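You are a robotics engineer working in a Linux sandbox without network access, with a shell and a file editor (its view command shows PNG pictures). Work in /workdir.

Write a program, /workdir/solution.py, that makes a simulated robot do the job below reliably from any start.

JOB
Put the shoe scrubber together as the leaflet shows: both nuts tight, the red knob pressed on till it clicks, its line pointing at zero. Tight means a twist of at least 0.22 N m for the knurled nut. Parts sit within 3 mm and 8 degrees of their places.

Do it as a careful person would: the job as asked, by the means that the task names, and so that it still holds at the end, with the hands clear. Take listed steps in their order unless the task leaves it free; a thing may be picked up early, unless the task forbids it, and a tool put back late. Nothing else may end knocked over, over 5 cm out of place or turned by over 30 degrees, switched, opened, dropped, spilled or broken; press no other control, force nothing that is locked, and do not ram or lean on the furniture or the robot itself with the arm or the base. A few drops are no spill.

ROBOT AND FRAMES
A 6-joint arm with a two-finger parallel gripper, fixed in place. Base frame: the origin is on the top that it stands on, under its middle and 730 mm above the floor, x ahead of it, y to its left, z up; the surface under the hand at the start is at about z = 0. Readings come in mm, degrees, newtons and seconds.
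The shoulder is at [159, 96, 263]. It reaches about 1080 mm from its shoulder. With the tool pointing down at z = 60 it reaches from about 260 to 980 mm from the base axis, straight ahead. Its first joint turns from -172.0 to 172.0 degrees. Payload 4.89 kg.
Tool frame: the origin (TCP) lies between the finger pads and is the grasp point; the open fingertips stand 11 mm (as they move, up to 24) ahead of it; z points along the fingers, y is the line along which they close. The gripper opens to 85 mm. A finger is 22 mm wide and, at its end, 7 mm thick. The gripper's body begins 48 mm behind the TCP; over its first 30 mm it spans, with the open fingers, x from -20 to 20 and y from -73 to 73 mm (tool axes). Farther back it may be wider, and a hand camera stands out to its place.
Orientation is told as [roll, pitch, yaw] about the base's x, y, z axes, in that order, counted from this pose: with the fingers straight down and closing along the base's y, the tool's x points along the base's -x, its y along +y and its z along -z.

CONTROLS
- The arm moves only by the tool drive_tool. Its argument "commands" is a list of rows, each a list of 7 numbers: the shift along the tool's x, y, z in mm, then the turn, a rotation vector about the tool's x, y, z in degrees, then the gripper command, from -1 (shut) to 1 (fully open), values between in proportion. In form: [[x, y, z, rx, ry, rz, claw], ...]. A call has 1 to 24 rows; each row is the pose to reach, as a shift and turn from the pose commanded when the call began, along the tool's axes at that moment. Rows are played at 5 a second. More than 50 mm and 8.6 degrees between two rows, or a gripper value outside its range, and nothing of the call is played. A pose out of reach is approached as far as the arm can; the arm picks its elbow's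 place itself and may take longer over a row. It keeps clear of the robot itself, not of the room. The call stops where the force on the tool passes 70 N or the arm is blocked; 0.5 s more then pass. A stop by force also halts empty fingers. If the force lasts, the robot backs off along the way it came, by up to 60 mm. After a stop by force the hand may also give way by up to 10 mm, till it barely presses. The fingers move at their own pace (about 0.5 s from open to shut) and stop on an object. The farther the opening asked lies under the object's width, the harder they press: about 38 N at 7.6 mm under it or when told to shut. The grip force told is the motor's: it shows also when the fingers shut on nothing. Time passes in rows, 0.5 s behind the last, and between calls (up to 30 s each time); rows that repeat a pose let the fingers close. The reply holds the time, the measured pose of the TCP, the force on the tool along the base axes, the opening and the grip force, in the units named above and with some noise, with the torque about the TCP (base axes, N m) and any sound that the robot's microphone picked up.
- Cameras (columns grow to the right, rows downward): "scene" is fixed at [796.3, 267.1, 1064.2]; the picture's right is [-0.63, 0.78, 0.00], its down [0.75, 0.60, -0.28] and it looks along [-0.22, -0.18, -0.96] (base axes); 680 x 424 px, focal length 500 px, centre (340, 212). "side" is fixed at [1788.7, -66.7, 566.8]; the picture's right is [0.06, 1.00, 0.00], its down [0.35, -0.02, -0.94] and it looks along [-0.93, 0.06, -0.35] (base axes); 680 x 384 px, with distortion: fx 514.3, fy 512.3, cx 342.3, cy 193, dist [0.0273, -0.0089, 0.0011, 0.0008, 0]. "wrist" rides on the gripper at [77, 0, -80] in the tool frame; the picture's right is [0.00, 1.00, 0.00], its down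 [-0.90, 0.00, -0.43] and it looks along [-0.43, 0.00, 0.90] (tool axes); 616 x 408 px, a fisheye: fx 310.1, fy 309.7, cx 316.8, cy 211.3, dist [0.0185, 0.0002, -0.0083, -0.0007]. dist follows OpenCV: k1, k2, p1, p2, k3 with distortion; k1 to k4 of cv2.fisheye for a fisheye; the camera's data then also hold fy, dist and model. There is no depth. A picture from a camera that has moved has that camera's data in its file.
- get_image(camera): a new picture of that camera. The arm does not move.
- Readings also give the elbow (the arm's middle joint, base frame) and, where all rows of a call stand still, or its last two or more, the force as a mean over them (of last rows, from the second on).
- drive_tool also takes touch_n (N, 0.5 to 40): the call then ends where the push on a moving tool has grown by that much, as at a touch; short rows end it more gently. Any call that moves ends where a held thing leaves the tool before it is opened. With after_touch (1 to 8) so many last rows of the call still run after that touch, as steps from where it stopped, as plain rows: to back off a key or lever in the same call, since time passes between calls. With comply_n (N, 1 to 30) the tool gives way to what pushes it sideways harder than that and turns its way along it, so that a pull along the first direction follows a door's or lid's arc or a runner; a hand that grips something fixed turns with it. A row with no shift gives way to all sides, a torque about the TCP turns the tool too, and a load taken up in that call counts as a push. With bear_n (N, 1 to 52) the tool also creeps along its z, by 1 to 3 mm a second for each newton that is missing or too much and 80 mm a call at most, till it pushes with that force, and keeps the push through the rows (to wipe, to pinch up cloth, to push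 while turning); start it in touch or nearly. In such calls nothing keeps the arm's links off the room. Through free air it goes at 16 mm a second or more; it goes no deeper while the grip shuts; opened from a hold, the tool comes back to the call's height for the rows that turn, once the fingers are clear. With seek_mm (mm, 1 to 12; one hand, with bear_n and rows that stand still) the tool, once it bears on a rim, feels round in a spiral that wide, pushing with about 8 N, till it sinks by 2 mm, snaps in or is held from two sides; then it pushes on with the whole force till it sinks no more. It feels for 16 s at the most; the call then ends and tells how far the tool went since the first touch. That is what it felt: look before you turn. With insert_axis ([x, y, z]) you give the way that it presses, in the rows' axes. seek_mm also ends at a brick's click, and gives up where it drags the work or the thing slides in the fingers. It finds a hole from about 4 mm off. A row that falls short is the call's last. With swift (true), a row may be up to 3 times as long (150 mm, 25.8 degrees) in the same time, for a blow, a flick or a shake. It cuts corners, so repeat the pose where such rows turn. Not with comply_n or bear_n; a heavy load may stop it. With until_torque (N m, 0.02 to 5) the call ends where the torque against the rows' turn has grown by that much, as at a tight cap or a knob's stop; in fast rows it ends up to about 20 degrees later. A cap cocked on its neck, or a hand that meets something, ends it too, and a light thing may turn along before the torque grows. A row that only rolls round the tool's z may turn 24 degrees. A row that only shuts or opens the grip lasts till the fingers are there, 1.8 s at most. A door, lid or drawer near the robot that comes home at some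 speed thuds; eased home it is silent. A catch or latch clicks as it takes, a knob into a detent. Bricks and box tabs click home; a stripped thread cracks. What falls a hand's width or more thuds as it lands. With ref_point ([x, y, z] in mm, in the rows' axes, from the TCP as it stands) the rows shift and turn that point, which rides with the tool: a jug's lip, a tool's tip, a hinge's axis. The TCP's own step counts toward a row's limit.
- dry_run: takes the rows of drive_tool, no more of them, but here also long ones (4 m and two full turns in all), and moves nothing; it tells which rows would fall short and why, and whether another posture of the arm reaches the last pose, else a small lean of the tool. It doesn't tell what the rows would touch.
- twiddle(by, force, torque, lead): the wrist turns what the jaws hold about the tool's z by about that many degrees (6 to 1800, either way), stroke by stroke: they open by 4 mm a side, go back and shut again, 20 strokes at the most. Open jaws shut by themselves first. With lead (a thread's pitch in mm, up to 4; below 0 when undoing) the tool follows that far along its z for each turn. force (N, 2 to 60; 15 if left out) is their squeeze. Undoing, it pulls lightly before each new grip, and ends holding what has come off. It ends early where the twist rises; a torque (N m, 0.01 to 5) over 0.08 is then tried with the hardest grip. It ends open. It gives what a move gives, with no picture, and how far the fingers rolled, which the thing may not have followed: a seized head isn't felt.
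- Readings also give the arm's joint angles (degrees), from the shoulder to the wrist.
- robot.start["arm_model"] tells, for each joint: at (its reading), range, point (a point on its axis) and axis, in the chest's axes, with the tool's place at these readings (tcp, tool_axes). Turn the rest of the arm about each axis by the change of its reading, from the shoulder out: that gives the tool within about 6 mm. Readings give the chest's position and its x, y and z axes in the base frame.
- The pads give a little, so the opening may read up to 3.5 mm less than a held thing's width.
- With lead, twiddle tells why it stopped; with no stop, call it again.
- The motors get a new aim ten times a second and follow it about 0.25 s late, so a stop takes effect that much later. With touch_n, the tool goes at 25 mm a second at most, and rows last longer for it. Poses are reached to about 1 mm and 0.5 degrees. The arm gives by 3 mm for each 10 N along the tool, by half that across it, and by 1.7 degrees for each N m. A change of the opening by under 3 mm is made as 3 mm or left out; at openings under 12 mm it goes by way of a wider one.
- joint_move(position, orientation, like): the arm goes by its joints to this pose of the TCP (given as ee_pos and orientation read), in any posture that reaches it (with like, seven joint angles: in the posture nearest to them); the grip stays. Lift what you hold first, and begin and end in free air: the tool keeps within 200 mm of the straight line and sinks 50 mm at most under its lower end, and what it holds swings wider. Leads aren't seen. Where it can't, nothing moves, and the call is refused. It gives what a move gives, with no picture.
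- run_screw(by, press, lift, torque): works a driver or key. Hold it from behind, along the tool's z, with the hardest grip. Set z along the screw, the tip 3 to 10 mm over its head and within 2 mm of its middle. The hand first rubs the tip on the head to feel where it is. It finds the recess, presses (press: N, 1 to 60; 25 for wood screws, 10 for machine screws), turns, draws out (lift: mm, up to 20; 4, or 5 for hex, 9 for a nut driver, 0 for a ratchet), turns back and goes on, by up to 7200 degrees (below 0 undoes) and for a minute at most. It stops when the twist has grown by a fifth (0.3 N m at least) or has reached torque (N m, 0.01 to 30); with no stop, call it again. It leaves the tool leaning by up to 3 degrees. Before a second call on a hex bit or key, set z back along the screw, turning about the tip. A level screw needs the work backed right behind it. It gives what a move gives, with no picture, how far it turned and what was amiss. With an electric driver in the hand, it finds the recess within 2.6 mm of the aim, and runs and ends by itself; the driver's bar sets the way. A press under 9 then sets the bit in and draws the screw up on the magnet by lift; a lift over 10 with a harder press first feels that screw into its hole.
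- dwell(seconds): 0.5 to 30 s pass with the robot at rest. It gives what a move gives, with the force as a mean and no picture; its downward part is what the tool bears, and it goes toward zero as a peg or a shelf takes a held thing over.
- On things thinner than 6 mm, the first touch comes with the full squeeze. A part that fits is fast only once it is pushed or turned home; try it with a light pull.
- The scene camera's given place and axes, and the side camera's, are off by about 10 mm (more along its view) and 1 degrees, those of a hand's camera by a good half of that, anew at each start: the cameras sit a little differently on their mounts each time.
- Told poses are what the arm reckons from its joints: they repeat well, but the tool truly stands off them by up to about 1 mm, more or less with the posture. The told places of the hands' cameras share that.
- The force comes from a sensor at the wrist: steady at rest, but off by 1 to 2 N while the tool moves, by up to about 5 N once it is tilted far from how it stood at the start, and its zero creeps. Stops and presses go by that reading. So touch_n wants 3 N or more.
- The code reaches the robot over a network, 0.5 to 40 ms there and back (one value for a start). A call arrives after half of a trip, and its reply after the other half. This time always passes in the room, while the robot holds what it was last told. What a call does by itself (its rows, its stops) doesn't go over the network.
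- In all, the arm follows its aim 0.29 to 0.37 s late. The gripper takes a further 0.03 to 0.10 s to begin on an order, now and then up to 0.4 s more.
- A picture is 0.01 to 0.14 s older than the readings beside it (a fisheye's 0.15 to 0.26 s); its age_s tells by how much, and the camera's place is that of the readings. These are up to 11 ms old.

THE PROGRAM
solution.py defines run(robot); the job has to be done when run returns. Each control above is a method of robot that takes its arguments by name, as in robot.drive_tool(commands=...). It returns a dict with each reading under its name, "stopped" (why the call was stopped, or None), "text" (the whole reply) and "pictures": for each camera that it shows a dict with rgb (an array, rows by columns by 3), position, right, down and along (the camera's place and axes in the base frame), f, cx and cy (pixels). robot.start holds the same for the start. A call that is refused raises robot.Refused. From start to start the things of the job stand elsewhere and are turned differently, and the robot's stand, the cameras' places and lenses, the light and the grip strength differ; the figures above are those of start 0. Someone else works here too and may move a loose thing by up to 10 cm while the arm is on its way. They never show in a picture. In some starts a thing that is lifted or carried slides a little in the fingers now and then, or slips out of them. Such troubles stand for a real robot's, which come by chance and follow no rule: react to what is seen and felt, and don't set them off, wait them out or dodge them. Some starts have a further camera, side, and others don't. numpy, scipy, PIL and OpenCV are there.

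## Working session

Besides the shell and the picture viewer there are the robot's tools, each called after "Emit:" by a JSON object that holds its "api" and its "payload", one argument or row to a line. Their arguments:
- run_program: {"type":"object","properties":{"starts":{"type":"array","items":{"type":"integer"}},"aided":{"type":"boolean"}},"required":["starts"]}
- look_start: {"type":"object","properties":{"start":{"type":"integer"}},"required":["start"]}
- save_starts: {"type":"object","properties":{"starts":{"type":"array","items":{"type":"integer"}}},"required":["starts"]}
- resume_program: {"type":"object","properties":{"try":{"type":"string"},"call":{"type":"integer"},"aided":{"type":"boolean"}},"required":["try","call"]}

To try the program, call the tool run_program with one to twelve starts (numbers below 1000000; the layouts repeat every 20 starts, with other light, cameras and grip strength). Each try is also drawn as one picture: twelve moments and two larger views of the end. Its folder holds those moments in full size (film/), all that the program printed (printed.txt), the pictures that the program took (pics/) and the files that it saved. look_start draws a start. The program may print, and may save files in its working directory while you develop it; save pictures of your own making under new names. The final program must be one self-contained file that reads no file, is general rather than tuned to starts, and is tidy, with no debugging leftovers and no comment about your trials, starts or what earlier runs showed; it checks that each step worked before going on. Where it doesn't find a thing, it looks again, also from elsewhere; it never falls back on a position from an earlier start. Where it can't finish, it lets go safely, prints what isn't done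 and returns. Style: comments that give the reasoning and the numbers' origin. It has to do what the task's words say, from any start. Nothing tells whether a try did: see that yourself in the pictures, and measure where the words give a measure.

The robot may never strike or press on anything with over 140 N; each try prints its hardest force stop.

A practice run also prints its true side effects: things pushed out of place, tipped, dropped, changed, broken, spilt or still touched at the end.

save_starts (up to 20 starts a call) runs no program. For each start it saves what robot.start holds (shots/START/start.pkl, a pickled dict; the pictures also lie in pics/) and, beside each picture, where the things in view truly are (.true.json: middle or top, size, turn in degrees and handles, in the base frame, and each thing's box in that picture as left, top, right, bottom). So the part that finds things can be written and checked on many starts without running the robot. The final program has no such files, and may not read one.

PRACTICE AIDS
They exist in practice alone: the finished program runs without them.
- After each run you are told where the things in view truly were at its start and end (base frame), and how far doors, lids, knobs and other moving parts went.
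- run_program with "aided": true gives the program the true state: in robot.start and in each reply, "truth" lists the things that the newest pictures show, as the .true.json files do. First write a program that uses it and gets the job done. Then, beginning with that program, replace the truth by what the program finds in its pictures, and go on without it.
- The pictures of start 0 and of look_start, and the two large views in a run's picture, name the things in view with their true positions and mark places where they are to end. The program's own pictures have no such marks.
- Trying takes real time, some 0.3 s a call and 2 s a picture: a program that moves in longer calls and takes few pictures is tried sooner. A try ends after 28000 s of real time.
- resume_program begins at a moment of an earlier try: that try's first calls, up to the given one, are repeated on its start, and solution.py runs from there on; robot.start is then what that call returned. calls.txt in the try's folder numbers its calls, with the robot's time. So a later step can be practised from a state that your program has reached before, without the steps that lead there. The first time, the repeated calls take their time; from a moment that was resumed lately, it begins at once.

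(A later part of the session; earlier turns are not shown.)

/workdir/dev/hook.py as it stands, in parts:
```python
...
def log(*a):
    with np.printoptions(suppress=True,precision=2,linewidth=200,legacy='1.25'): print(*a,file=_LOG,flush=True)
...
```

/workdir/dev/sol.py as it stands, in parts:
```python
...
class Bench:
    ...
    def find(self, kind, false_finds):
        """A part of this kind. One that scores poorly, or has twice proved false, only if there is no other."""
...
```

View /workdir/runs/023_start118/film.png

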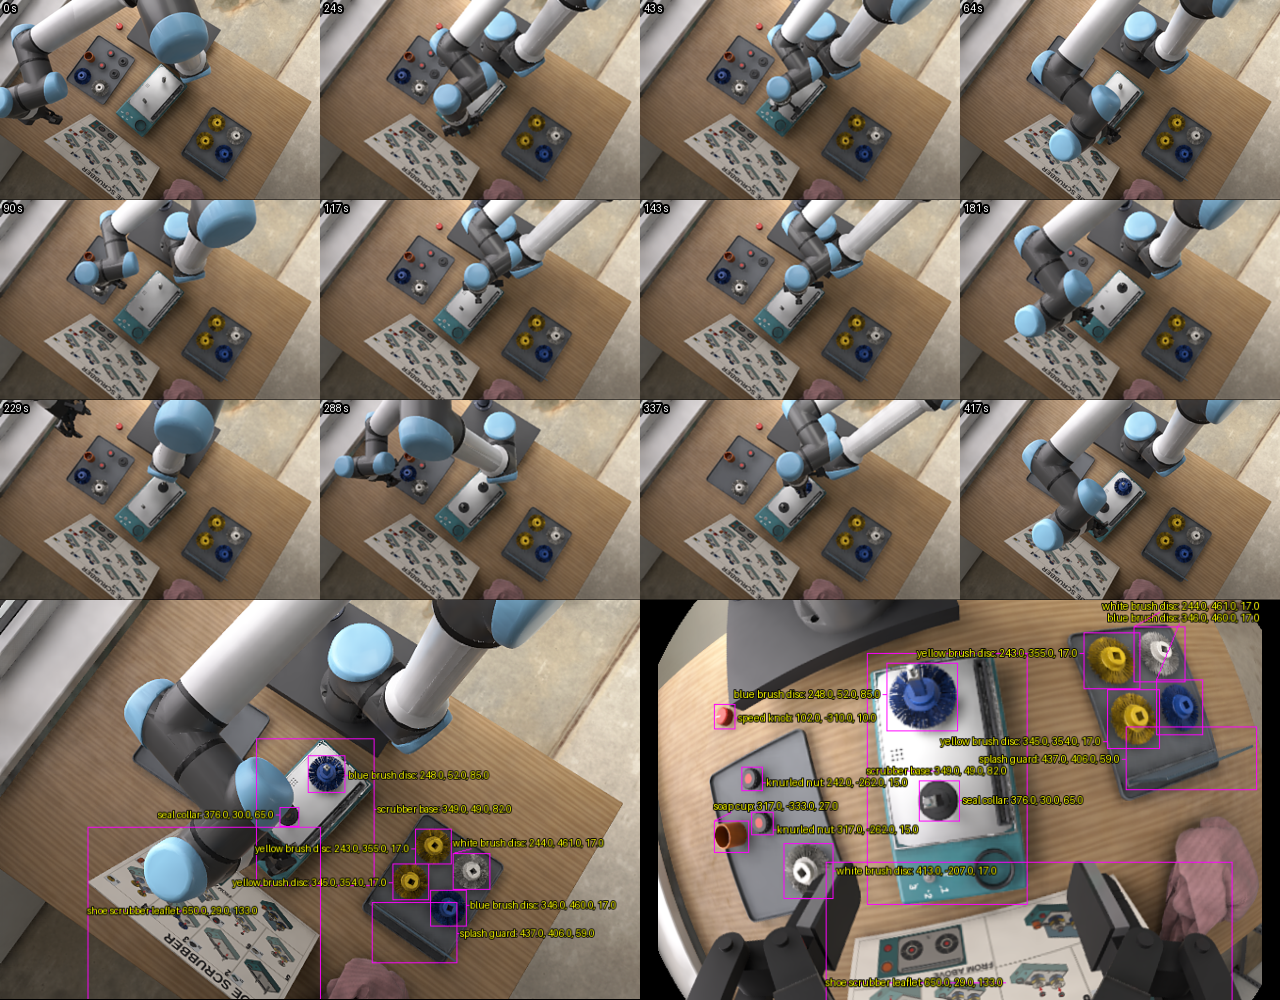

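```bash
cd /workdir; sed -n '74,131p;280,292p' runs/023_start118/log.txt | cut -c1-200; echo; grep -n -B8 -A6 TROUBLE runs/023_start136/log.txt | cut -c1-220
```

```text
  #56 PIC wrist022
held [ 0.2  -0.12 -0.39 -0.09 -0.15  0.  ] 0.68 0.68 ERR [-0.4  0.1 -0.7] yaw 2 tilt 0
follow_base [-0.1   0.21 -0.   -0.04] 0.56 50
  #57 drive 7 {'touch_n': 12.0} t 106.1 [262.2, 42.0, 203.8] [-0.4, 11.9, -17.2] F [-0.35, -0.23, -0.11] Tz 0.0 w 29.6 46.4 j -25.5 -35.6 -8.2  
  #58 PIC wrist023
held [-0.27 -0.05  0.21 -0.16  0.31 -0.  ] 0.7 0.7 ERR [-0.2  0.6 -0.5] yaw 2 tilt 0
follow_base [-0.14  0.   -0.   -0.01] 0.61 41
  #59 drive 14 {'touch_n': 12.0} t 109.8 [261.8, 42.2, 163.4] [0.3, 12.1, -16.5] F [-0.1, -0.3, -0.3] Tz 0.0 w 29.6 46.9 j -26.1 -30.8 -9.4  
feed (0, 0, 0) [ -0.14  -0.03 147.48   0.32] False
  #60 drive 11 {'touch_n': 12.0} t 112.6 [262.0, 42.2, 119.6] [0.3, 12.1, -16.6] F [-0.5, 0.1, 0.1] Tz 0.01 w 29.6 46.6 j -26.1 -21.9 -9.3  
lower 103.29940564673211 False
  #61 drive 4  t 114.2 [262.1, 42.2, 119.6] [0.3, 12.1, -16.6] F [-0.51, 0.24, 0.32] Tz 0.03 w 44.0 0.1 j -26.1 -21.9 -9.3  
  #62 drive 14  t 117.2 [284.6, 47.0, 180.9] [-2.8, 0.2, -52.1] F [-27.93, -2.39, 72.77] Tz 0.03 w 51.2 0.0 j -21.0 -35.5 31.2 STOP stopped in row 13: the force on the tool passed its limit at 135 N (
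  #63 drive 5  t 118.9 [280.2, 49.0, 235.6] [0.4, 2.3, -44.8] F [-0.3, 0.1, 0.4] Tz 0.01 w 44.4 0.1 j -25.4 -44.1 19.3  {'stops so far': '1, the hardest at 135 N'}
TROUBLE the arm was held up on its way
  #64 drive 4  t 120.3 [280.9, 49.1, 234.9] [0.4, 2.3, -44.9] F [-0.22, -0.04, 0.21] Tz 0.0 w 44.4 0.1 j -25.3 -43.8 19.5  {'stops so far': '1, the hardest at 135 N'}
  #65 drive 12  t 123.4 [418.6, -2.3, 329.5] [0.0, 24.3, -17.7] F [-0.17, -0.02, -0.26] Tz 0.02 w 44.4 0.1 j -21.2 -5.0 -3.2  {'stops so far': '1, the hardest at 135 N'}
  #66 PIC wrist024
  #67 drive 8  t 125.7 [415.4, 95.2, 330.4] [0.1, 23.9, -17.6] F [0.22, 0.09, -0.44] Tz -0.03 w 44.4 0.0 j -8.9 -5.2 7.9  {'stops so far': '1, the hardest at 135 N'}
  #68 PIC wrist025
refind_base [358.72  45.79  -0.09] -6.852258694368213 0.773542600896861 446
  #69 drive 13  t 129.6 [287.8, 48.5, 167.1] [-0.4, 0.6, -51.6] F [-58.41, 51.36, 235.26] Tz 0.02 w 44.4 0.0 j -23.0 -34.7 28.6 STOP stopped in row 12: the force on the tool passed its limit at 100 N 
  #70 drive 7  t 131.7 [308.6, 57.9, 251.4] [0.2, 3.7, -45.9] F [-0.5, -0.1, -0.2] Tz 0.0 w 44.4 0.1 j -20.6 -36.2 25.2  {'stops so far': '2, the hardest at 135 N'}
TROUBLE the arm was held up on its way
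  #71 drive 4  t 133.1 [308.4, 57.8, 251.4] [0.3, 3.7, -45.9] F [-0.36, 0.0, -0.15] Tz 0.0 w 44.4 0.1 j -20.7 -36.3 25.2  {'stops so far': '2, the hardest at 135 N'}
  #72 drive 11  t 136.0 [419.5, -2.3, 329.4] [-0.3, 24.0, -17.9] F [-0.46, -0.57, -0.21] Tz -0.03 w 44.4 0.1 j -21.1 -5.1 -2.9  {'stops so far': '2, the hardest at 135 N'}
  #73 PIC wrist026
  #74 drive 8  t 138.3 [412.9, 94.8, 331.0] [0.3, 24.1, -17.6] F [-0.17, 0.14, -0.85] Tz -0.02 w 44.4 0.0 j -9.2 -5.6 7.7  {'stops so far': '2, the hardest at 135 N'}
  #75 PIC wrist027
refind_base [356.9   46.91  -0.36] -7.5978848557798395 0.8053691275167785 447
  #76 drive 13  t 143.4 [285.9, 50.3, 165.2] [-2.5, 0.4, -52.4] F [-15.1, -2.68, 42.67] Tz 0.05 w 47.6 15.3 j -20.5 -32.7 31.9  {'stops so far': '2, the hardest at 135 N'}
  #77 drive 4  t 144.2 [285.8, 50.2, 164.7] [-2.6, 0.5, -52.4] F [-21.6, -4.9, 54.7] Tz 0.03 w 49.2 21.3 j -20.4 -32.4 32.0  {'out of reach, approached as far as the arm can': "row 1 (row 1: the arm w
  #78 drive 5  t 146.5 [285.5, 54.8, 217.6] [3.4, -0.6, -52.6] F [-0.7, 0.3, -0.1] Tz -0.01 w 44.4 0.1 j -25.1 -46.2 27.5  {'stops so far': '2, the hardest at 135 N'}
TROUBLE the arm was held up on its way
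  #79 drive 5  t 148.2 [285.1, 55.0, 235.5] [3.4, -0.6, -52.6] F [-0.73, -0.08, 0.21] Tz -0.01 w 44.4 0.1 j -25.1 -47.3 27.5  {'stops so far': '2, the hardest at 135 N'}
  #80 drive 13  t 151.4 [417.7, -0.8, 330.1] [-0.4, 23.8, -17.8] F [-0.43, -0.21, -0.39] Tz -0.01 w 44.4 0.1 j -20.9 -5.4 -2.8  {'stops so far': '2, the hardest at 135 N'}
  #81 PIC wrist028
  #82 drive 8  t 153.7 [413.0, 95.9, 329.8] [0.4, 24.3, -17.4] F [0.01, -0.19, -0.4] Tz -0.05 w 44.4 0.0 j -9.0 -5.4 7.6  {'stops so far': '2, the hardest at 135 N'}
  #83 PIC wrist029
refind_base [355.3   47.05  -0.49] -7.760498366105391 0.7802690582959642 446
  #84 drive 13  t 157.7 [286.9, 53.2, 167.4] [-0.4, 0.0, -52.7] F [-2.98, 4.07, 23.57] Tz 0.02 w 47.2 0.6 j -21.4 -35.0 31.3 STOP stopped in row 12: the force on the tool passed its limit at 132 N (th
  #85 drive 6  t 159.5 [307.2, 61.1, 249.7] [0.0, 4.0, -47.1] F [-0.9, 0.1, 0.2] Tz -0.01 w 44.4 0.0 j -20.0 -36.0 27.0  {'stops so far': '3, the hardest at 135 N'}
TROUBLE the arm was held up on its way
  #86 drive 4  t 161.0 [307.1, 61.2, 250.7] [0.1, 4.0, -47.1] F [-0.53, 0.16, 0.4] Tz -0.01 w 44.4 0.1 j -20.0 -36.1 27.0  {'stops so far': '3, the hardest at 135 N'}
  #87 drive 11  t 163.8 [418.4, -1.0, 329.3] [0.0, 23.9, -17.3] F [-0.09, -0.29, -0.22] Tz -0.01 w 44.4 0.0 j -21.0 -5.3 -3.3  {'stops so far': '3, the hardest at 135 N'}
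  #88 PIC wrist030
  #89 drive 8  t 166.1 [413.6, 96.8, 330.3] [-0.1, 24.2, -17.7] F [0.16, 0.15, -0.72] Tz 0.0 w 44.4 0.1 j -8.7 -5.2 8.3  {'stops so far': '3, the hardest at 135 N'}
  #90 PIC wrist031
refind_base [355.12  47.27  -0.4 ] -7.860386630201897 0.7797752808988764 445
  #91 drive 13  t 170.6 [287.3, 52.5, 153.5] [0.0, -0.5, -52.5] F [6.38, -6.21, 5.05] Tz 0.27 w 44.8 0.9 j -21.7 -32.9 30.8  {'stops so far': '3, the hardest at 135 N'}
  #92 drive 4  t 172.0 [287.3, 52.4, 152.9] [-0.3, -0.2, -52.4] F [10.79, -10.63, 9.21] Tz 0.43 w 44.8 0.3 j -21.6 -32.4 30.7  {'stops so far': '3, the hardest at 135 N'}
  #93 PIC wrist032
follow_base [ 0.05  0.46  0.13 -0.06] 0.69 154
seated seal collar [-0.31  0.04 -0.38  0.  ] 0.85 48 ERR [-0.   0.7 -0.6] yaw 0 tilt 0
  #94 drive 10  t 174.2 [279.7, 57.4, 181.1] [-2.0, 0.9, -53.3] F [1.0, 1.8, 0.7] Tz -0.01 w 50.8 0.1 j -20.0 -36.9 33.3 STOP stopped in row 8: the force on the tool passed its limit at 141 N (the rea
  #95 drive 5  t 175.9 [286.9, 51.3, 235.6] [-0.3, 0.2, -52.4] F [-0.3, 0.3, 0.0] Tz 0.0 w 44.0 0.0 j -22.2 -42.6 30.2  {'stops so far': '4, the hardest at 141 N'}
TROUBLE the arm was held up on its way
  #96 drive 4  t 177.3 [287.1, 51.2, 235.6] [-0.3, 0.2, -52.4] F [-0.3, 0.19, 0.02] Tz 0.0 w 44.0 0.2 j -22.2 -42.6 30.2  {'stops so far': '4, the hardest at 141 N'}
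  #186 PIC wrist063
held [ 0.16 -0.44  0.43  0.84  0.63 -0.  ] 0.65 0.65 ERR [-1.   0.7 -0.1] yaw -0 tilt 1
follow_base [-0.62  0.03  0.    0.02] 0.45 31
  #187 drive 3  t 323.6 [255.4, 48.8, 213.6] [-1.6, 18.8, -27.5] F [-0.04, 0.2, -0.04] Tz 0.02 w 31.6 47.1 j -26.0 -32.0 1.4  {'stops so far': '6, the hardest at 141 N'}
  #188 drive 14 {'touch_n': 12.0} t 327.1 [255.5, 48.4, 173.6] [-1.2, 19.5, -26.9] F [-2.0, 2.6, 0.9] Tz -0.03 w 31.6 46.6 j -26.3 -26.9 0.6  {'stops so far': '6, the hardest at 141 N'}
feed (0, 0, 0) [ -0.19  -0.15 159.89   0.17] False
  #189 drive 14 {'touch_n': 12.0} t 330.5 [254.7, 48.8, 117.9] [-1.5, 19.1, -27.1] F [-2.2, 3.3, 1.8] Tz 0.01 w 31.6 46.4 j -26.1 -17.2 1.0  {'stops so far': '6, the hardest at 141 N'}
lower 104.01285600801697 False
  #190 drive 4  t 332.6 [254.7, 48.8, 117.8] [-1.4, 19.1, -27.1] F [0.12, 0.08, 0.35] Tz 0.01 w 44.0 0.0 j -26.1 -17.2 1.0  {'stops so far': '6, the hardest at 141 N'}
  #191 drive 13  t 335.4 [274.5, 58.1, 185.0] [-0.8, -0.4, -54.5] F [-3.62, 3.98, 21.36] Tz 0.0 w 47.2 0.0 j -20.7 -41.0 33.8 STOP stopped in row 12: the force on the tool passed its limit at 120 N (t
  #192 drive 5  t 337.0 [265.8, 54.2, 235.0] [-0.3, 7.5, -43.7] F [0.1, 0.3, 0.3] Tz 0.0 w 44.0 0.0 j -27.1 -43.6 16.5  {'stops so far': '7, the hardest at 141 N'}
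TROUBLE the arm was held up on its way
  #193 drive 4  t 338.5 [265.7, 54.2, 234.9] [-0.3, 7.5, -43.8] F [0.23, 0.33, 0.31] Tz 0.01 w 44.0 0.0 j -27.0 -43.6 16.7  {'stops so far': '7, the hardest at 141 N'}

613-lower 82.61613183817462 False
614-  #388 drive 2 {'touch_n': 12.0} t 899.4 [614.4, 606.5, 98.7] [-1.6, 0.0, -163.9] F [-3.0, -6.0, 29.7] Tz 0.03 w 32.0 45.7 j 37.7 55.7 -158.3  
615-lower 82.32036026498758 False
616-  #389 drive 2 {'touch_n': 12.0} t 900.4 [614.1, 606.6, 97.6] [-1.2, -0.3, -164.0] F [-5.5, -7.6, 34.7] Tz 0.21 w 32.0 45.9 j 37.8 56.0 -158.2  {'heard': 'snap'}
617-lower 81.21678848655235 False
618-  #390 drive 4  t 902.9 [614.1, 606.6, 97.5] [-1.2, -0.3, -164.0] F [0.13, -0.17, 0.86] Tz 0.02 w 46.3 0.0 j 37.8 55.9 -158.2  
619-  #391 drive 11  t 905.8 [613.4, 606.7, 131.6] [-0.3, -0.5, -167.2] F [0.26, -0.17, 0.69] Tz 0.02 w 46.3 0.0 j 38.1 54.0 -154.7  
620-  #392 drive 2  t 906.8 [613.7, 606.7, 97.6] [-0.9, -0.5, -164.1] F [0.3, -0.6, 1.2] Tz 0.02 w 46.3 0.1 j 37.9 56.0 -158.0  
621:TROUBLE the arm was held up on its way
622-  #393 drive 13  t 910.1 [613.5, 606.5, 235.3] [-0.9, -0.5, -164.1] F [0.0, -0.66, 0.78] Tz 0.0 w 46.3 0.1 j 37.9 49.4 -158.0  
623-  #394 drive 20  t 914.7 [558.6, 513.5, 329.3] [-0.4, -0.3, 73.7] F [0.4, -0.3, 0.8] Tz 0.01 w 46.3 0.1 j 35.1 30.2 -38.6  
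624-  #395 drive 9  t 917.2 [541.8, 487.5, 329.8] [0.2, -0.1, 38.1] F [-0.08, -0.23, 0.82] Tz 0.01 w 46.3 0.0 j 34.0 26.0 -4.1  
625-  #396 PIC wrist120
626-  #397 drive 8  t 919.4 [485.7, 558.6, 330.8] [0.0, 0.4, 38.0] F [0.1, -0.28, 0.7] Tz 0.01 w 46.3 0.2 j 41.7 28.7 3.6  
627-  #398 PIC wrist121
```

```bash
cd /workdir; grep -n -B48 -A28 "would not go" runs/023_start145/log.txt | grep -v "#.* drive" | cut -c1-200; cd dev; python stats.py 023 | grep -v 118
```

```text
194-  #112 PIC wrist043
195-gripped [ 0.36  0.25 -0.    0.   -0.    2.  ] 0.66 ERR [ 0.1  0.6 -0.6] yaw 1 tilt 0
197-  #114 PIC wrist044
198-held [-0.02  0.21  0.    0.18  0.29 -0.  ] 0.98 0.98 ERR [-0.4  0.1 -0.2] yaw 1 tilt 0
200-  #116 PIC wrist045
201-held [-0.74  0.18  0.02  0.5  -0.47  0.  ] 0.89 0.89 ERR [-1.2 -0.  -0.6] yaw 1 tilt 0
202-follow_base [-0.02  0.27 -0.01  0.23] 0.96 114
204-  #118 PIC wrist046
205-held [ 0.07 -0.05  0.02 -0.03  0.06  0.  ] 0.93 0.93 ERR [-0.3  0.3 -0.9] yaw 2 tilt 1
206-follow_base [ 0.24 -0.13 -0.01 -0.13] 0.93 119
208-feed (0, 0, 0) [  0.35   0.46 167.79  -0.28] True
211-feed (0, 0, 0) [ -0.05   0.75 167.39   0.42] True
214-feed (1.3, 0.0, 0) [  1.32  -0.38 168.19  -0.08] True
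217-feed (-1.3, 0.0, 0) [  0.47   0.6  167.09   0.02] True
220-feed (0.0, 1.3, 0) [  0.46   0.58 165.99   0.42] True
223-feed (-0.0, -1.3, 0) [  0.32   0.31 166.19   0.12] True
226-feed (0, 0, 5) [ -0.25   0.16 166.19   4.62] True
229-feed (0, 0, -5) [ -0.16  -0.38 168.69  -4.78] True
232-feed (1.6, 1.6, 0) [  0.66   0.57 166.89   0.12] True
235-feed (-1.6, -1.6, 0) [  0.31   0.31 167.1    0.13] True
238-feed (-1.6, 1.6, 0) [ -1.36   0.63 167.39  -0.18] True
241-feed (1.6, -1.6, 0) [  0.6   -0.91 168.69   0.32] True
242:TROUBLE the blue brush disc would not go into its seat
245-  #144 PIC wrist047
247-  #146 PIC wrist048
248-refind_base [616.35   9.64  -0.1 ] -159.20461384023105 0.7826961770623743 497
250-  #148 PIC wrist049
251-held [-0.02 -0.04  0.64  0.18 -1.   -0.  ] 0.8 0.8 ERR [-0.6  0.4 -0. ] yaw 6 tilt 1
252-follow_base [ 0.    0.24  0.03 -0.11] 0.94 114
254-  #150 PIC wrist050
255-held [ 0.03 -0.05  0.26  0.36 -0.4  -0.  ] 0.82 0.82 ERR [-0.5  0.7 -0.1] yaw 5 tilt 1
256-follow_base [-0.11 -0.1   0.06  0.02] 0.92 118
258-feed (0, 0, 0) [  0.29   0.76 168.57  -0.03] True
261-feed (0, 0, 0) [  0.1    0.74 168.47  -0.02] True
264-feed (1.3, 0.0, 0) [  1.42  -0.11 169.27   0.08] True
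267-feed (-1.3, 0.0, 0) [  0.14   0.84 167.37   0.27] True
270-feed (0.0, 1.3, 0) [  0.     0.99 167.87  -0.02] True
023_start120 felt 80.65734664054128 80.0
023_start130 felt 80.55730971682182 80.0
023_start132 TROUBLE the yellow brush disc is not where it was
023_start132 felt 81.15734664054126 80.0
023_start133 felt 81.25730971682182 80.0
023_start136 TROUBLE the arm was held up on its way
023_start141 felt 80.75734664054126 80.0
023_start143 felt 81.05742048803637 80.0
023_start145 TROUBLE the blue brush disc would not go into its seat
023_start145 TROUBLE the white brush disc is not where it was
023_start145 felt 81.1576051063524 80.0
seal collar | seated n 24 share [0.69 0.72 0.81] dz [-1.23 -0.48  0.24] | feeds [1, 1, 1, 1, 2, 2] of 20
     held share [0.67 0.72] xy [0.71 1.2 ] z [-1.01 -0.3   0.4 ] yaw [3. 5.] | measure share [0.68 0.77] [0.64 0.72] z -0.25
blue brush | seated n 19 share [0.49 0.53 0.68] dz [-0.71 -0.27  1.26] | feeds [1, 1, 2, 5, 7, 12] of 20
     held share [0.56 0.75] xy [0.86 1.42] z [-1.6  -0.6   0.54] yaw [2. 6.] | measure share [0.66 0.7 ] [0.34 0.64] z -0.9
yellow brush | seated n 20 share [0.47 0.54 0.69] dz [-0.6  -0.36  0.73] | feeds [1, 1, 2, 2, 4, 5] of 18
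     held share [0.79 0.89] xy [0.65 1.34] z [-1.3  -0.55  0.47] yaw [1. 3.] | measure share [0.46 0.72] [0.   0.67] z -0.5
white brush | seated n 19 share [0.47 0.53 0.66] dz [-0.78 -0.2   0.46] | feeds [1, 1, 1, 1, 1, 1] of 18
     held share [0.59 0.69] xy [0.88 1.41] z [-1.47 -0.3   1.37] yaw [2. 5.] | measure share [0.41 0.7 ] [0.03 0.68] z -0.35
knurled nut | seated n 18 share [0.81 0.82 0.85] dz [-0.91 -0.35  0.22] | feeds [1, 1, 1, 1, 1, 1] of 18
     held share [0.91 0.98] xy [0.63 1.13] z [-0.9 -0.2  0.6] yaw [0. 0.] | measure share [0.77 0.8 ] [0.79 0.81] z -0.5
splash guard | seated n 21 share [0.   0.11 0.67] dz [-1.52 -0.41  0.03] | feeds [1, 1, 1, 1, 1, 1] of 9
     held share [0.5  0.55] xy [0.64 1.23] z [-2.2 -1.3 -0.4] yaw [1. 1.] | measure share [0.65 0.74] [0.61 0.7 ] z -1.55
speed knob | seated n 10 share [0.71 0.72 0.82] dz [-0.46 -0.06  0.81] | feeds [1, 1, 1, 1, 1, 1] of 9
     held share [0.86 0.93] xy [0.82 1.21] z [-0.6  0.   1.1] yaw [1.4 2. ] | measure share [0.78 0.85] [0.68 0.83] z 0.25
soap cup | seated n 9 share [0.86 0.92 0.96] dz [-0.42 -0.02  0.47] | feeds [1, 1, 1, 1, 1, 1] of 9
     held share [0.84 0.89] xy [0.92 1.31] z [-1.44 -0.7  -0.02] yaw [0. 0.] | measure share [0.75 0.82] [0.79 0.84] z -0.7
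tighten [(5, 0.11, 1), (5, -0.2, 1), (5, -0.25, 1), (6, 0.51, 0), (5, 0.08, 1), (6, -0.07, 1), (5, -0.21, 1), (6, -0.41, 1), (5, -0.09, 1), (5, -0.01, 1), (5, -0.33, 1), (5, -0.08, 1), (5, 0.29, 0), (5, -0.29, 1), (6, -0.21, 1), (5, -0.37, 1), (5, -0.15, 1), (5, -0.1, 1), (6, 0.05, 1)]
```

```bash
cd /workdir; sed -n '186,192p;207,241p;257,285p' runs/023_start145/log.txt | cut -c1-175; sed -n '609,620p' runs/023_start136/log.txt | cut -c1-330
```

```text
measure [ 876.6  -271.67   28.98] -23.5 0.79 tilted 1.4 0.78 newest 0.76 ERR [-0.4  0.3 -1. ] yaw -0 tilt 0
  #107 dry every row is in reach
grip blue brush disc 2 315 0
  #108 drive 10  t 176.2 [876.2, -271.6, 74.8] [0.4, -0.1, -44.9] F [-0.23, 0.29, 0.2] Tz 0.03 w 52.0 0.0 j -27.5 63.6 17.4  
  #109 PIC wrist042
measure [ 876.71 -271.52   29.41] -24.0 0.72 tilted 0.8 0.73 newest 0.66 ERR [-0.3  0.5 -0.6] yaw -1 tilt 0
  #110 drive 7 {'touch_n': 10} t 178.4 [876.4, -271.1, 42.8] [-0.1, 0.0, -44.9] F [0.0, 0.2, 0.5] Tz 0.04 w 52.0 0.0 j -27.3 66.0 17.6  
  #119 drive 14 {'touch_n': 12.0} t 193.3 [583.2, 12.5, 181.5] [-0.7, -0.1, -1.7] F [-1.5, 1.4, 0.9] Tz 0.03 w 31.6 45.9 j -13.2 14.3 -11.5 STOP stopped in row 14: the force o
feed (0, 0, 0) [  0.35   0.46 167.79  -0.28] True
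  #120 drive 3  t 194.6 [582.5, 11.8, 184.5] [-0.7, -0.2, -1.2] F [-0.31, 0.44, -0.37] Tz 0.01 w 31.6 46.1 j -13.3 13.9 -12.1  
  #121 drive 4 {'touch_n': 12.0} t 196.0 [582.7, 12.6, 181.1] [-0.6, -0.2, -1.0] F [-0.7, 0.9, 1.3] Tz 0.1 w 31.6 46.2 j -13.2 14.3 -12.1 STOP stopped in row 4: the force on t
feed (0, 0, 0) [ -0.05   0.75 167.39   0.42] True
  #122 drive 3  t 197.3 [584.1, 11.3, 184.1] [-1.0, 0.2, -1.6] F [-0.46, 0.66, -0.1] Tz 0.01 w 31.6 46.1 j -13.1 14.3 -11.5  
  #123 drive 4 {'touch_n': 12.0} t 198.7 [584.5, 12.1, 181.9] [-0.9, 0.3, -1.5] F [-0.7, 0.0, 0.0] Tz 0.02 w 31.6 45.9 j -13.0 14.6 -11.5 STOP stopped in row 4: the force on t
feed (1.3, 0.0, 0) [  1.32  -0.38 168.19  -0.08] True
  #124 drive 3  t 200.0 [581.7, 11.0, 185.7] [-0.6, -0.6, -1.5] F [-0.29, 0.44, -0.59] Tz 0.01 w 31.6 46.0 j -13.5 13.6 -12.0  
  #125 drive 5 {'touch_n': 12.0} t 201.6 [583.1, 12.6, 180.8] [-0.4, -0.8, -1.4] F [3.4, 2.2, -0.5] Tz 0.04 w 31.6 45.9 j -13.4 14.1 -12.0 STOP stopped in row 5: the force on 
feed (-1.3, 0.0, 0) [  0.47   0.6  167.09   0.02] True
  #126 drive 3  t 202.8 [581.4, 12.0, 184.6] [-1.1, 0.6, -1.4] F [0.61, 0.21, -0.39] Tz 0.0 w 31.6 45.9 j -13.0 14.1 -11.7  
  #127 drive 5 {'touch_n': 12.0} t 204.5 [583.1, 12.7, 179.7] [-0.9, -0.8, -1.0] F [3.2, 2.1, -1.5] Tz 0.15 w 32.0 45.6 j -13.1 14.3 -12.1 STOP stopped in row 5: the force on 
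feed (0.0, 1.3, 0) [  0.46   0.58 165.99   0.42] True
  #128 drive 3  t 205.8 [583.4, 12.3, 179.9] [-0.3, 0.2, -1.3] F [5.62, 5.59, -8.7] Tz 0.27 w 32.0 46.2 j -13.3 14.6 -12.1  
  #129 drive 3 {'touch_n': 12.0} t 207.2 [583.3, 12.2, 179.9] [-0.1, 0.2, -1.3] F [0.7, 4.2, 0.9] Tz 0.3 w 32.0 45.9 j -13.4 14.6 -12.1 STOP stopped in row 3: the force on the
feed (-0.0, -1.3, 0) [  0.32   0.31 166.19   0.12] True
  #130 drive 3  t 208.5 [581.6, 10.0, 183.5] [-1.7, -0.1, 3.0] F [0.54, 2.31, -0.91] Tz -0.01 w 32.0 45.8 j -13.0 14.0 -16.1  
  #131 drive 4 {'touch_n': 12.0} t 209.9 [582.7, 11.9, 179.9] [-0.3, -0.4, 3.2] F [0.9, 4.5, -2.3] Tz -0.03 w 32.0 45.9 j -13.4 14.3 -16.6 STOP stopped in row 4: the force on 
feed (0, 0, 5) [ -0.25   0.16 166.19   4.62] True
  #132 drive 4  t 211.4 [582.4, 10.2, 184.1] [-1.5, 0.0, -6.3] F [-1.04, 1.85, 0.61] Tz 0.01 w 32.0 45.9 j -13.0 14.1 -6.7  
  #133 drive 4 {'touch_n': 12.0} t 212.8 [582.9, 11.5, 182.4] [-0.5, -0.5, -6.2] F [-0.8, 2.0, 1.2] Tz 0.02 w 32.0 46.1 j -13.4 14.1 -7.2 STOP stopped in row 4: the force on t
feed (0, 0, -5) [ -0.16  -0.38 168.69  -4.78] True
  #134 drive 3  t 214.1 [583.5, 13.1, 184.6] [-1.0, 0.1, -1.5] F [-0.39, 0.26, -0.11] Tz 0.0 w 32.0 45.9 j -12.9 14.2 -11.4  
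  #135 drive 4 {'touch_n': 12.0} t 215.6 [583.5, 12.8, 180.6] [-1.1, 0.1, -1.3] F [0.3, 0.6, 1.0] Tz 0.16 w 32.0 45.6 j -12.9 14.6 -11.6 STOP stopped in row 4: the force on th
feed (1.6, 1.6, 0) [  0.66   0.57 166.89   0.12] True
  #136 drive 3  t 216.9 [583.3, 12.2, 180.8] [-0.1, -0.5, -1.3] F [4.22, 5.93, -6.41] Tz 0.28 w 32.0 45.8 j -13.5 14.2 -12.2  
  #137 drive 3 {'touch_n': 12.0} t 218.3 [583.1, 12.2, 180.8] [-0.1, -0.6, -1.3] F [3.0, 3.0, -2.1] Tz 0.31 w 32.0 45.5 j -13.5 14.2 -12.2 STOP stopped in row 3: the force on 
feed (-1.6, -1.6, 0) [  0.31   0.31 167.1    0.13] True
  #138 drive 3  t 219.6 [580.9, 10.4, 185.2] [-1.4, 0.4, -2.2] F [4.38, 3.54, -2.16] Tz -0.01 w 32.0 45.3 j -13.1 13.9 -10.9  
  #139 drive 5 {'touch_n': 12.0} t 221.2 [581.5, 12.1, 181.1] [-0.9, -0.3, -1.6] F [1.4, 1.6, 1.7] Tz 0.03 w 32.0 45.9 j -13.2 14.1 -11.6 STOP stopped in row 5: the force on t
feed (-1.6, 1.6, 0) [ -1.36   0.63 167.39  -0.18] True
  #140 drive 3  t 222.5 [583.2, 10.3, 183.4] [-0.8, 0.5, -1.1] F [-0.59, 1.4, 0.14] Tz 0.01 w 32.0 45.8 j -13.3 14.3 -12.2  
  #141 drive 4 {'touch_n': 12.0} t 223.8 [583.9, 11.3, 182.4] [-0.7, -0.2, -1.1] F [-0.5, 1.4, 0.9] Tz 0.02 w 32.0 45.9 j -13.2 14.3 -12.2 STOP stopped in row 4: the force on 
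feed (1.6, -1.6, 0) [  0.6   -0.91 168.69   0.32] True
  #151 drive 14 {'touch_n': 12.0} t 240.0 [583.7, 12.8, 181.2] [-1.3, 1.4, -1.0] F [-1.0, 0.9, 1.0] Tz 0.02 w 32.0 46.4 j -12.7 15.0 -11.6 STOP stopped in row 14: the force on
feed (0, 0, 0) [  0.29   0.76 168.57  -0.03] True
  #152 drive 3  t 241.3 [583.6, 11.5, 183.8] [-2.1, 0.7, -1.0] F [-0.24, 0.79, -0.19] Tz 0.02 w 31.6 46.4 j -12.5 14.5 -11.5  
  #153 drive 5 {'touch_n': 12.0} t 242.8 [583.4, 12.8, 181.1] [-1.7, 0.8, -1.0] F [-0.6, 0.6, 0.8] Tz 0.0 w 32.0 45.6 j -12.5 14.7 -11.6 STOP stopped in row 5: the force on th
feed (0, 0, 0) [  0.1    0.74 168.47  -0.02] True
  #154 drive 3  t 244.1 [584.7, 11.4, 184.1] [-1.7, 0.7, -1.0] F [-0.33, 0.55, -0.38] Tz 0.02 w 31.6 46.3 j -12.7 14.6 -11.7  
  #155 drive 5 {'touch_n': 12.0} t 245.5 [585.0, 12.5, 181.9] [-1.8, 1.1, -0.9] F [-0.5, 1.3, 0.8] Tz 0.02 w 32.0 46.1 j -12.5 15.0 -11.6 STOP stopped in row 5: the force on t
feed (1.3, 0.0, 0) [  1.42  -0.11 169.27   0.08] True
  #156 drive 3  t 246.8 [582.8, 10.3, 185.0] [-1.9, 1.1, -0.9] F [-0.01, 0.38, -0.46] Tz 0.0 w 32.0 45.6 j -12.7 14.4 -11.9  
  #157 drive 5 {'touch_n': 12.0} t 248.4 [583.4, 12.8, 180.0] [-1.2, 0.8, -0.7] F [1.1, 3.7, -1.8] Tz 0.03 w 32.0 45.8 j -12.8 14.8 -12.1 STOP stopped in row 5: the force on t
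feed (-1.3, 0.0, 0) [  0.14   0.84 167.37   0.27] True
  #158 drive 3  t 249.7 [581.9, 11.5, 184.0] [-2.6, 0.9, -1.2] F [0.0, 0.59, -0.19] Tz 0.0 w 32.0 45.9 j -12.3 14.4 -11.1  
  #159 drive 5 {'touch_n': 12.0} t 251.3 [583.2, 13.0, 180.5] [-1.7, 0.7, -1.0] F [2.0, 1.6, 0.7] Tz 0.06 w 32.0 45.8 j -12.6 14.8 -11.6 STOP stopped in row 5: the force on th
feed (0.0, 1.3, 0) [  0.     0.99 167.87  -0.02] True
  #160 drive 3  t 252.6 [583.2, 10.3, 183.6] [-1.9, 1.0, -1.0] F [-0.05, 2.87, -0.43] Tz 0.01 w 32.0 45.9 j -12.7 14.6 -11.7  
  #161 drive 5 {'touch_n': 12.0} t 254.0 [583.9, 11.4, 182.3] [-1.3, 1.1, -0.9] F [-0.2, 1.6, 0.8] Tz 0.0 w 32.0 45.5 j -12.9 14.8 -12.0 STOP stopped in row 4: the force on th
feed (-0.0, -1.3, 0) [  0.04  -0.64 169.67   0.07] True
  #162 drive 3  t 255.2 [582.8, 10.2, 184.7] [-2.3, 1.0, 3.9] F [0.17, 0.39, -0.19] Tz 0.01 w 32.0 45.4 j -12.5 14.4 -16.5  
  #163 drive 5 {'touch_n': 12.0} t 257.0 [583.8, 12.8, 171.9] [-1.8, 0.9, 4.0] F [-1.2, 0.7, 0.7] Tz 0.03 w 32.0 46.3 j -12.5 15.7 -16.5  
feed (0, 0, 5) [  0.45   0.57 159.27   4.98] False
  #164 drive 14 {'touch_n': 12.0} t 260.5 [583.5, 12.7, 117.0] [-1.8, 1.1, 3.9] F [-4.7, 0.5, 3.4] Tz -0.03 w 31.6 45.4 j -12.5 21.6 -16.4  
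lower 104.35030365735182 False
  #165 drive 4  t 262.6 [583.5, 12.7, 116.6] [-1.8, 1.1, 3.9] F [-0.1, 0.38, 0.9] Tz 0.02 w 44.5 0.0 j -12.5 21.7 -16.4  
  #166 drive 12  t 265.7 [584.0, 12.2, 168.0] [0.0, -0.3, -24.0] F [-0.16, -0.08, 0.43] Tz 0.02 w 44.5 0.1 j -13.5 15.7 10.5  
  #167 PIC wrist051
follow_base [-0.09 -0.18  0.15  0.03] 0.91 181
seated blue brush disc [ 0.25 -0.04 -0.06  0.  ] 0.72 36 ERR [0.3 0.2 0.1] yaw 1 tilt 0
  #168 drive 19  t 270.2 [769.5, -252.9, 329.4] [0.1, 0.1, -26.3] F [-0.3, 0.34, 0.23] Tz 0.02 w 85.2 0.1 j -29.9 36.2 -3.5  
  #169 PIC wrist052
  #385 drive 3  t 895.0 [612.2, 606.6, 115.8] [-1.6, -0.4, -164.4] F [0.23, -0.28, 0.73] Tz 0.02 w 32.0 45.8 j 37.8 54.5 -157.8  
  #386 drive 8 {'touch_n': 12.0} t 897.3 [614.2, 606.8, 99.1] [-1.2, -0.6, -164.0] F [-1.2, -1.2, 10.7] Tz 0.01 w 32.0 45.2 j 37.8 56.0 -158.2  
feed (0, -0.8, 0) [ 0.76 -1.13 83.03  0.22] False
  #387 drive 2 {'touch_n': 12.0} t 898.3 [614.4, 606.9, 99.0] [-1.0, -0.4, -163.9] F [-1.6, -3.8, 20.1] Tz 0.02 w 32.0 45.7 j 37.9 56.0 -158.2  
lower 82.61613183817462 False
  #388 drive 2 {'touch_n': 12.0} t 899.4 [614.4, 606.5, 98.7] [-1.6, 0.0, -163.9] F [-3.0, -6.0, 29.7] Tz 0.03 w 32.0 45.7 j 37.7 55.7 -158.3  
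lower 82.32036026498758 False
  #389 drive 2 {'touch_n': 12.0} t 900.4 [614.1, 606.6, 97.6] [-1.2, -0.3, -164.0] F [-5.5, -7.6, 34.7] Tz 0.21 w 32.0 45.9 j 37.8 56.0 -158.2  {'heard': 'snap'}
lower 81.21678848655235 False
  #390 drive 4  t 902.9 [614.1, 606.6, 97.5] [-1.2, -0.3, -164.0] F [0.13, -0.17, 0.86] Tz 0.02 w 46.3 0.0 j 37.8 55.9 -158.2  
  #391 drive 11  t 905.8 [613.4, 606.7, 131.6] [-0.3, -0.5, -167.2] F [0.26, -0.17, 0.69] Tz 0.02 w 46.3 0.0 j 38.1 54.0 -154.7  
  #392 drive 2  t 906.8 [613.7, 606.7, 97.6] [-0.9, -0.5, -164.1] F [0.3, -0.6, 1.2] Tz 0.02 w 46.3 0.1 j 37.9 56.0 -158.0  
```

```bash
cd /workdir/dev; cat > t1.py <<'EOF'
import re,glob
# feeds that needed more than 2 tries: the sequence, with the held error before
for f in sorted(glob.glob('/workdir/runs/02[03]*/log.txt')):
    seq=[];held='';grip=''
    for l in open(f):
        if l.startswith('grip '): grip=l.strip()
        if l.startswith('held'): h=l[l.find('ERR'):].strip()
        if l.startswith('feed'):
            if not seq: held=h
            seq.append(l.strip()[5:])
        elif seq and not l.startswith('  #'):
            if len(seq)>2 and 'guard' not in grip: print(f.split('/')[-2],grip,held,len(seq),'first',seq[0][10:],'last',seq[-1])
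            seq=[]
EOF
python t1.py
```

```text
020_start124 grip yellow brush disc 1 330 0 ERR [-0.6 -0.7 -0.1] yaw -5 tilt 1 4 first [ -0.41  -0.07 167.61   0.16] True last (-1.3, 0.0, 0) [ -0.59   0.46 158.91  -0.04] False
020_start129 grip yellow brush disc 0 45 0 ERR [-0.4  1.4  1.9] yaw 2 tilt 1 4 first [ -0.1    0.2  169.12   0.17] True last (-1.3, 0.0, 0) [ -0.32   0.17 159.42   0.16] False
020_start129 grip speed knob 10 0 0 ERR [1.3 0.9 2. ] yaw 1 tilt 0 6 first [ 0.51 -0.86 88.06  0.01] True last (-0.0, -1.3, 0) [ 0.4  -1.83 84.25  0.01] True
020_start131 grip speed knob 2 75 0 ERR [ 0.1 -1.   0.3] yaw 2 tilt 0 6 first [-0.02 -0.08 85.5   0.11] True last (-0.0, -1.3, 0) [-0.56 -0.46 81.6  -0.19] False
020_start137 grip speed knob 12 135 0 ERR [-0.7  0.1  0.5] yaw -1 tilt 1 6 first [-0.01  0.07 86.29  0.07] True last (-0.0, -1.3, 0) [ 0.35 -0.25 81.78  0.07] False
023_start120 grip yellow brush disc 0 345 0 ERR [-0.9  0.5 -0.7] yaw -0 tilt 0 4 first [ -0.23  -0.45 168.44   0.1 ] True last (-1.3, 0.0, 0) [ -1.44   0.52 158.84   0.  ] False
023_start143 grip blue brush disc 39 0 12 ERR [-1.2  0.3  0.9] yaw 1 tilt 5 5 first [  0.89   1.02 169.08   0.31] True last (0.0, 1.3, 0) [  0.71   1.77 159.47   0.37] False
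023_start145 grip blue brush disc 2 315 0 ERR [-0.3  0.3 -0.9] yaw 2 tilt 1 12 first [  0.35   0.46 167.79  -0.28] True last (1.6, -1.6, 0) [  0.6   -0.91 168.69   0.32] True
023_start145 grip blue brush disc 2 315 0 ERR [-0.5  0.7 -0.1] yaw 5 tilt 1 7 first [  0.29   0.76 168.57  -0.03] True last (0, 0, 5) [  0.45   0.57 159.27   4.98] False
023_start145 grip yellow brush disc 2 315 0 ERR [-1.2  0.4 -0.3] yaw 3 tilt 2 5 first [  0.43   0.93 168.74   0.16] True last (0.0, 1.3, 0) [ -0.1    1.28 159.13  -0.34] False
```

```bash
cd /workdir; for r in 120 133 136; do grep -B5 -A1 '^tighten' runs/023_start$r/log.txt | cut -c1-260 | grep -v '^--'; done | sed 's/ j -\?[0-9.]* -\?[0-9.]* / j6 /' | head -48; grep -H '^seated splash' runs/023_*/log.txt | cut -c1-150 | awk '$0!~/ 0\.[5-9][0-9]? [0-9]+ ERR/'
```

```text
  #272 drive 6  t 525.1 [524.8, -25.7, 186.0] [0.0, 0.1, 25.2] F [0.74, -0.19, -0.26] Tz 0.0 w 50.6 0.2 j6 -45.0  
  #273 twidd 0 {'by': 360, 'force': 15, 'torque': 0.2, 'lead': 1.25} t 553.6 [523.1, -26.8, 184.4] [-0.6, 0.2, -95.1] F [0.41, -0.56, 0.0] Tz -0.01 w 49.6 0.1 j6 75.0 STOP the twist at the wrist rose to the torque asked for {'fingers rolled': 312.0, '
  #274 drive 19  t 558.0 [524.3, -25.6, 184.8] [-0.1, 0.2, 25.0] F [0.63, -0.6, -0.2] Tz 0.0 w 49.6 0.1 j6 -44.8  
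  #275 drive 4  t 559.6 [524.1, -25.2, 184.8] [0.1, 0.2, 25.0] F [-0.28, 1.0, 0.95] Tz 0.17 w 33.6 37.6 j6 -44.8  
  #276 drive 24 {'until_torque': 0.24999999999999997} t 561.0 [524.1, -25.3, 184.8] [0.1, 0.0, 23.4] F [-1.0, 0.5, 3.0] Tz 0.11 w 33.6 37.8 j6 -43.3 STOP stopped in row 3: the torque grew by the amount asked; the commanded pose is now the measu 
tighten 5 0.42 0.11 stopped in row 3: the torque grew by the amount as
  #277 drive 4  t 562.6 [524.1, -25.3, 184.8] [0.1, 0.0, 23.4] F [0.72, -0.39, 0.25] Tz -0.01 w 48.3 0.1 j6 -43.3  
  #323 drive 6  t 740.1 [589.7, 86.8, 186.1] [0.2, 0.0, 39.6] F [0.15, -0.36, -0.18] Tz -0.03 w 49.9 0.0 j6 -44.8  
  #324 twidd 0 {'by': 360, 'force': 15, 'torque': 0.2, 'lead': 1.25} t 768.5 [590.3, 83.9, 184.7] [0.1, -0.1, -79.0] F [0.11, -0.33, 0.33] Tz 0.0 w 49.9 0.0 j6 73.6 STOP the twist at the wrist rose to the torque asked for {'fingers rolled': 312.0, 'st
  #325 drive 18  t 772.7 [590.2, 85.9, 184.4] [-0.1, 0.2, 39.5] F [0.73, -0.47, -0.14] Tz -0.02 w 49.9 0.0 j6 -44.6  
  #326 drive 4  t 774.3 [590.1, 86.0, 184.6] [0.0, 0.2, 39.6] F [0.6, -0.22, 0.77] Tz 0.16 w 33.3 37.9 j6 -44.7  
  #327 drive 24 {'until_torque': 0.24} t 775.3 [590.1, 86.0, 184.6] [0.0, 0.2, 39.0] F [-0.4, 0.9, 1.3] Tz -0.22 w 33.3 37.7 j6 -44.2 STOP stopped in row 3: the torque grew by the amount asked; the commanded pose is now the measu 
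tighten 5 0.42 -0.2 stopped in row 3: the torque grew by the amount as
  #328 drive 4  t 776.9 [590.1, 86.0, 184.6] [0.0, 0.2, 39.1] F [0.75, -0.29, -0.16] Tz -0.02 w 48.3 0.1 j6 -44.2  
  #276 drive 6  t 550.6 [399.9, -393.8, 185.7] [-0.2, -0.1, -19.1] F [0.25, 0.79, -1.35] Tz 0.03 w 49.3 0.1 j6 -45.0  
  #277 twidd 0 {'by': 360, 'force': 15, 'torque': 0.2, 'lead': 1.25} t 578.9 [400.1, -393.7, 184.7] [0.0, -0.1, -141.8] F [0.15, 0.51, -1.01] Tz 0.02 w 49.7 0.0 j6 77.8 STOP the twist at the wrist rose to the torque asked for {'fingers rolled': 310.0
  #278 drive 19  t 583.4 [399.6, -393.8, 185.1] [0.0, -0.2, -18.9] F [0.06, 0.67, -1.37] Tz 0.0 w 49.7 0.1 j6 -45.3  
  #279 drive 4  t 585.1 [399.8, -393.6, 185.2] [0.2, 0.0, -19.0] F [-1.32, 2.96, -0.68] Tz 0.08 w 33.6 41.5 j6 -45.2  
  #280 drive 24 {'until_torque': 0.33999999999999997} t 588.9 [400.2, -393.7, 185.2] [0.2, 0.1, -26.9] F [0.2, -1.1, -1.3] Tz -0.21 w 33.2 41.1 j6 -37.2 STOP stopped in row 9: the torque grew by the amount asked; the commanded pose is now the measu 
tighten 5 0.42 -0.21 stopped in row 9: the torque grew by the amount as
  #281 drive 4  t 590.6 [400.2, -393.7, 185.2] [0.3, 0.1, -26.4] F [0.39, 0.77, -0.73] Tz -0.01 w 47.9 0.1 j6 -37.7  
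  #328 drive 6  t 796.0 [275.8, -434.1, 186.1] [-0.1, 0.3, -34.9] F [-0.17, 0.22, -1.2] Tz 0.01 w 49.3 0.0 j6 -44.6  
  #329 twidd 0 {'by': 360, 'force': 15, 'torque': 0.2, 'lead': 1.25} t 808.1 [275.8, -432.9, 186.0] [0.2, 0.3, -47.7] F [0.12, 0.62, -1.24] Tz 0.02 w 50.0 0.1 j6 -31.9 STOP the twist at the wrist rose to the torque asked for {'fingers rolled': 8.0, 's
  #330 drive 4  t 809.6 [276.1, -434.2, 185.0] [0.0, -0.2, -34.5] F [-0.49, 0.28, -1.42] Tz 0.01 w 50.0 0.0 j6 -45.2  
  #331 drive 4  t 811.3 [276.6, -433.3, 184.9] [0.1, -0.1, -34.4] F [1.58, 1.83, -0.81] Tz -0.1 w 33.6 41.5 j6 -45.2  
  #332 drive 24 {'until_torque': 0.53} t 817.0 [276.1, -433.2, 184.8] [0.2, 0.0, -47.4] F [-0.4, -0.4, -1.4] Tz -0.4 w 33.6 42.0 j6 -32.3 STOP stopped in row 15: the torque grew by the amount asked; the commanded pose is now the meas 
tighten 6 0.42 -0.41 stopped in row 15: the torque grew by the amount a
  #333 drive 4  t 818.7 [276.1, -433.1, 184.8] [0.2, -0.1, -46.8] F [-0.61, -0.1, -1.44] Tz 0.02 w 47.9 0.1 j6 -32.9  
  #275 drive 6  t 544.8 [473.0, 430.7, 185.0] [0.0, 0.0, 78.2] F [0.09, -0.08, 0.17] Tz 0.01 w 49.1 0.1 j6 -45.0  
  #276 twidd 0 {'by': 360, 'force': 15, 'torque': 0.2, 'lead': 1.25} t 573.5 [472.9, 430.8, 183.6] [-0.6, -0.2, -43.8] F [-0.11, -0.26, 0.4] Tz -0.01 w 49.7 0.1 j6 77.2 STOP the twist at the wrist rose to the torque asked for {'fingers rolled': 311.0,
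  #277 drive 19  t 577.9 [472.8, 430.6, 184.1] [-0.2, 0.1, 78.1] F [-0.33, -0.08, 0.37] Tz 0.01 w 49.7 0.1 j6 -44.8  
  #278 drive 4  t 579.6 [472.2, 431.1, 184.5] [-0.1, 0.2, 78.5] F [-3.82, -0.68, 1.07] Tz 0.0 w 33.5 45.7 j6 -45.1  
  #279 drive 24 {'until_torque': 0.43} t 583.6 [472.3, 431.0, 184.5] [0.3, 0.2, 68.2] F [-1.1, -0.2, 0.5] Tz -0.08 w 33.5 44.8 j6 -35.0 STOP stopped in row 12: the torque grew by the amount asked; the commanded pose is now the meas 
tighten 5 0.42 -0.09 stopped in row 12: the torque grew by the amount a
  #280 drive 4  t 585.3 [472.3, 431.0, 184.5] [0.3, 0.2, 68.7] F [-0.3, -0.22, 0.59] Tz 0.01 w 48.1 0.1 j6 -35.5  
  #324 drive 6  t 761.9 [541.3, 541.0, 184.1] [-0.1, -0.1, 82.7] F [-0.18, -0.32, 0.49] Tz 0.01 w 49.1 0.0 j6 -45.0  
  #325 twidd 0 {'by': 360, 'force': 15, 'torque': 0.2, 'lead': 1.25} t 790.1 [542.5, 540.4, 182.8] [-0.4, -0.2, -36.6] F [-0.16, -0.51, 0.74] Tz 0.01 w 49.9 0.1 j6 74.3 STOP the twist at the wrist rose to the torque asked for {'fingers rolled': 311.0,
  #326 drive 18  t 794.4 [541.3, 541.0, 184.4] [-0.2, -0.1, 82.7] F [0.24, -0.6, 0.44] Tz 0.01 w 49.9 0.0 j6 -45.0  
  #327 drive 4  t 796.0 [541.6, 541.0, 184.6] [-0.2, -0.1, 82.6] F [0.09, -1.07, 2.16] Tz 0.03 w 33.5 45.3 j6 -44.9  
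  #328 drive 24 {'until_torque': 0.39999999999999997} t 799.8 [541.6, 541.0, 184.6] [-0.1, -0.1, 77.2] F [1.2, 0.1, 0.6] Tz 0.0 w 33.5 45.1 j6 -39.5 STOP stopped in row 7: the torque grew by the amount asked; the commanded pose is now the measu 
tighten 5 0.42 -0.01 stopped in row 7: the torque grew by the amount as
  #329 drive 4  t 801.4 [541.6, 541.0, 184.6] [-0.1, -0.1, 77.2] F [0.12, -0.5, 0.65] Tz 0.0 w 48.1 0.1 j6 -39.5  
runs/023_start120/log.txt:seated splash guard [ 0.35  0.25 -0.43 -0.01] 0.11 36 ERR [ 2.3  0.5 -0.3] yaw -0 tilt 3
runs/023_start120/log.txt:seated splash guard [-0.01 -0.02  0.01 -0.  ] 0.0 36 ERR [ 2.3 -0.2  0.1] yaw -0 tilt 3
runs/023_start120/log.txt:seated splash guard [ 0.03  0.19  0.03 -0.  ] 0.07 54 ERR [ 2.1 -0.2  0.1] yaw -0 tilt 3
```

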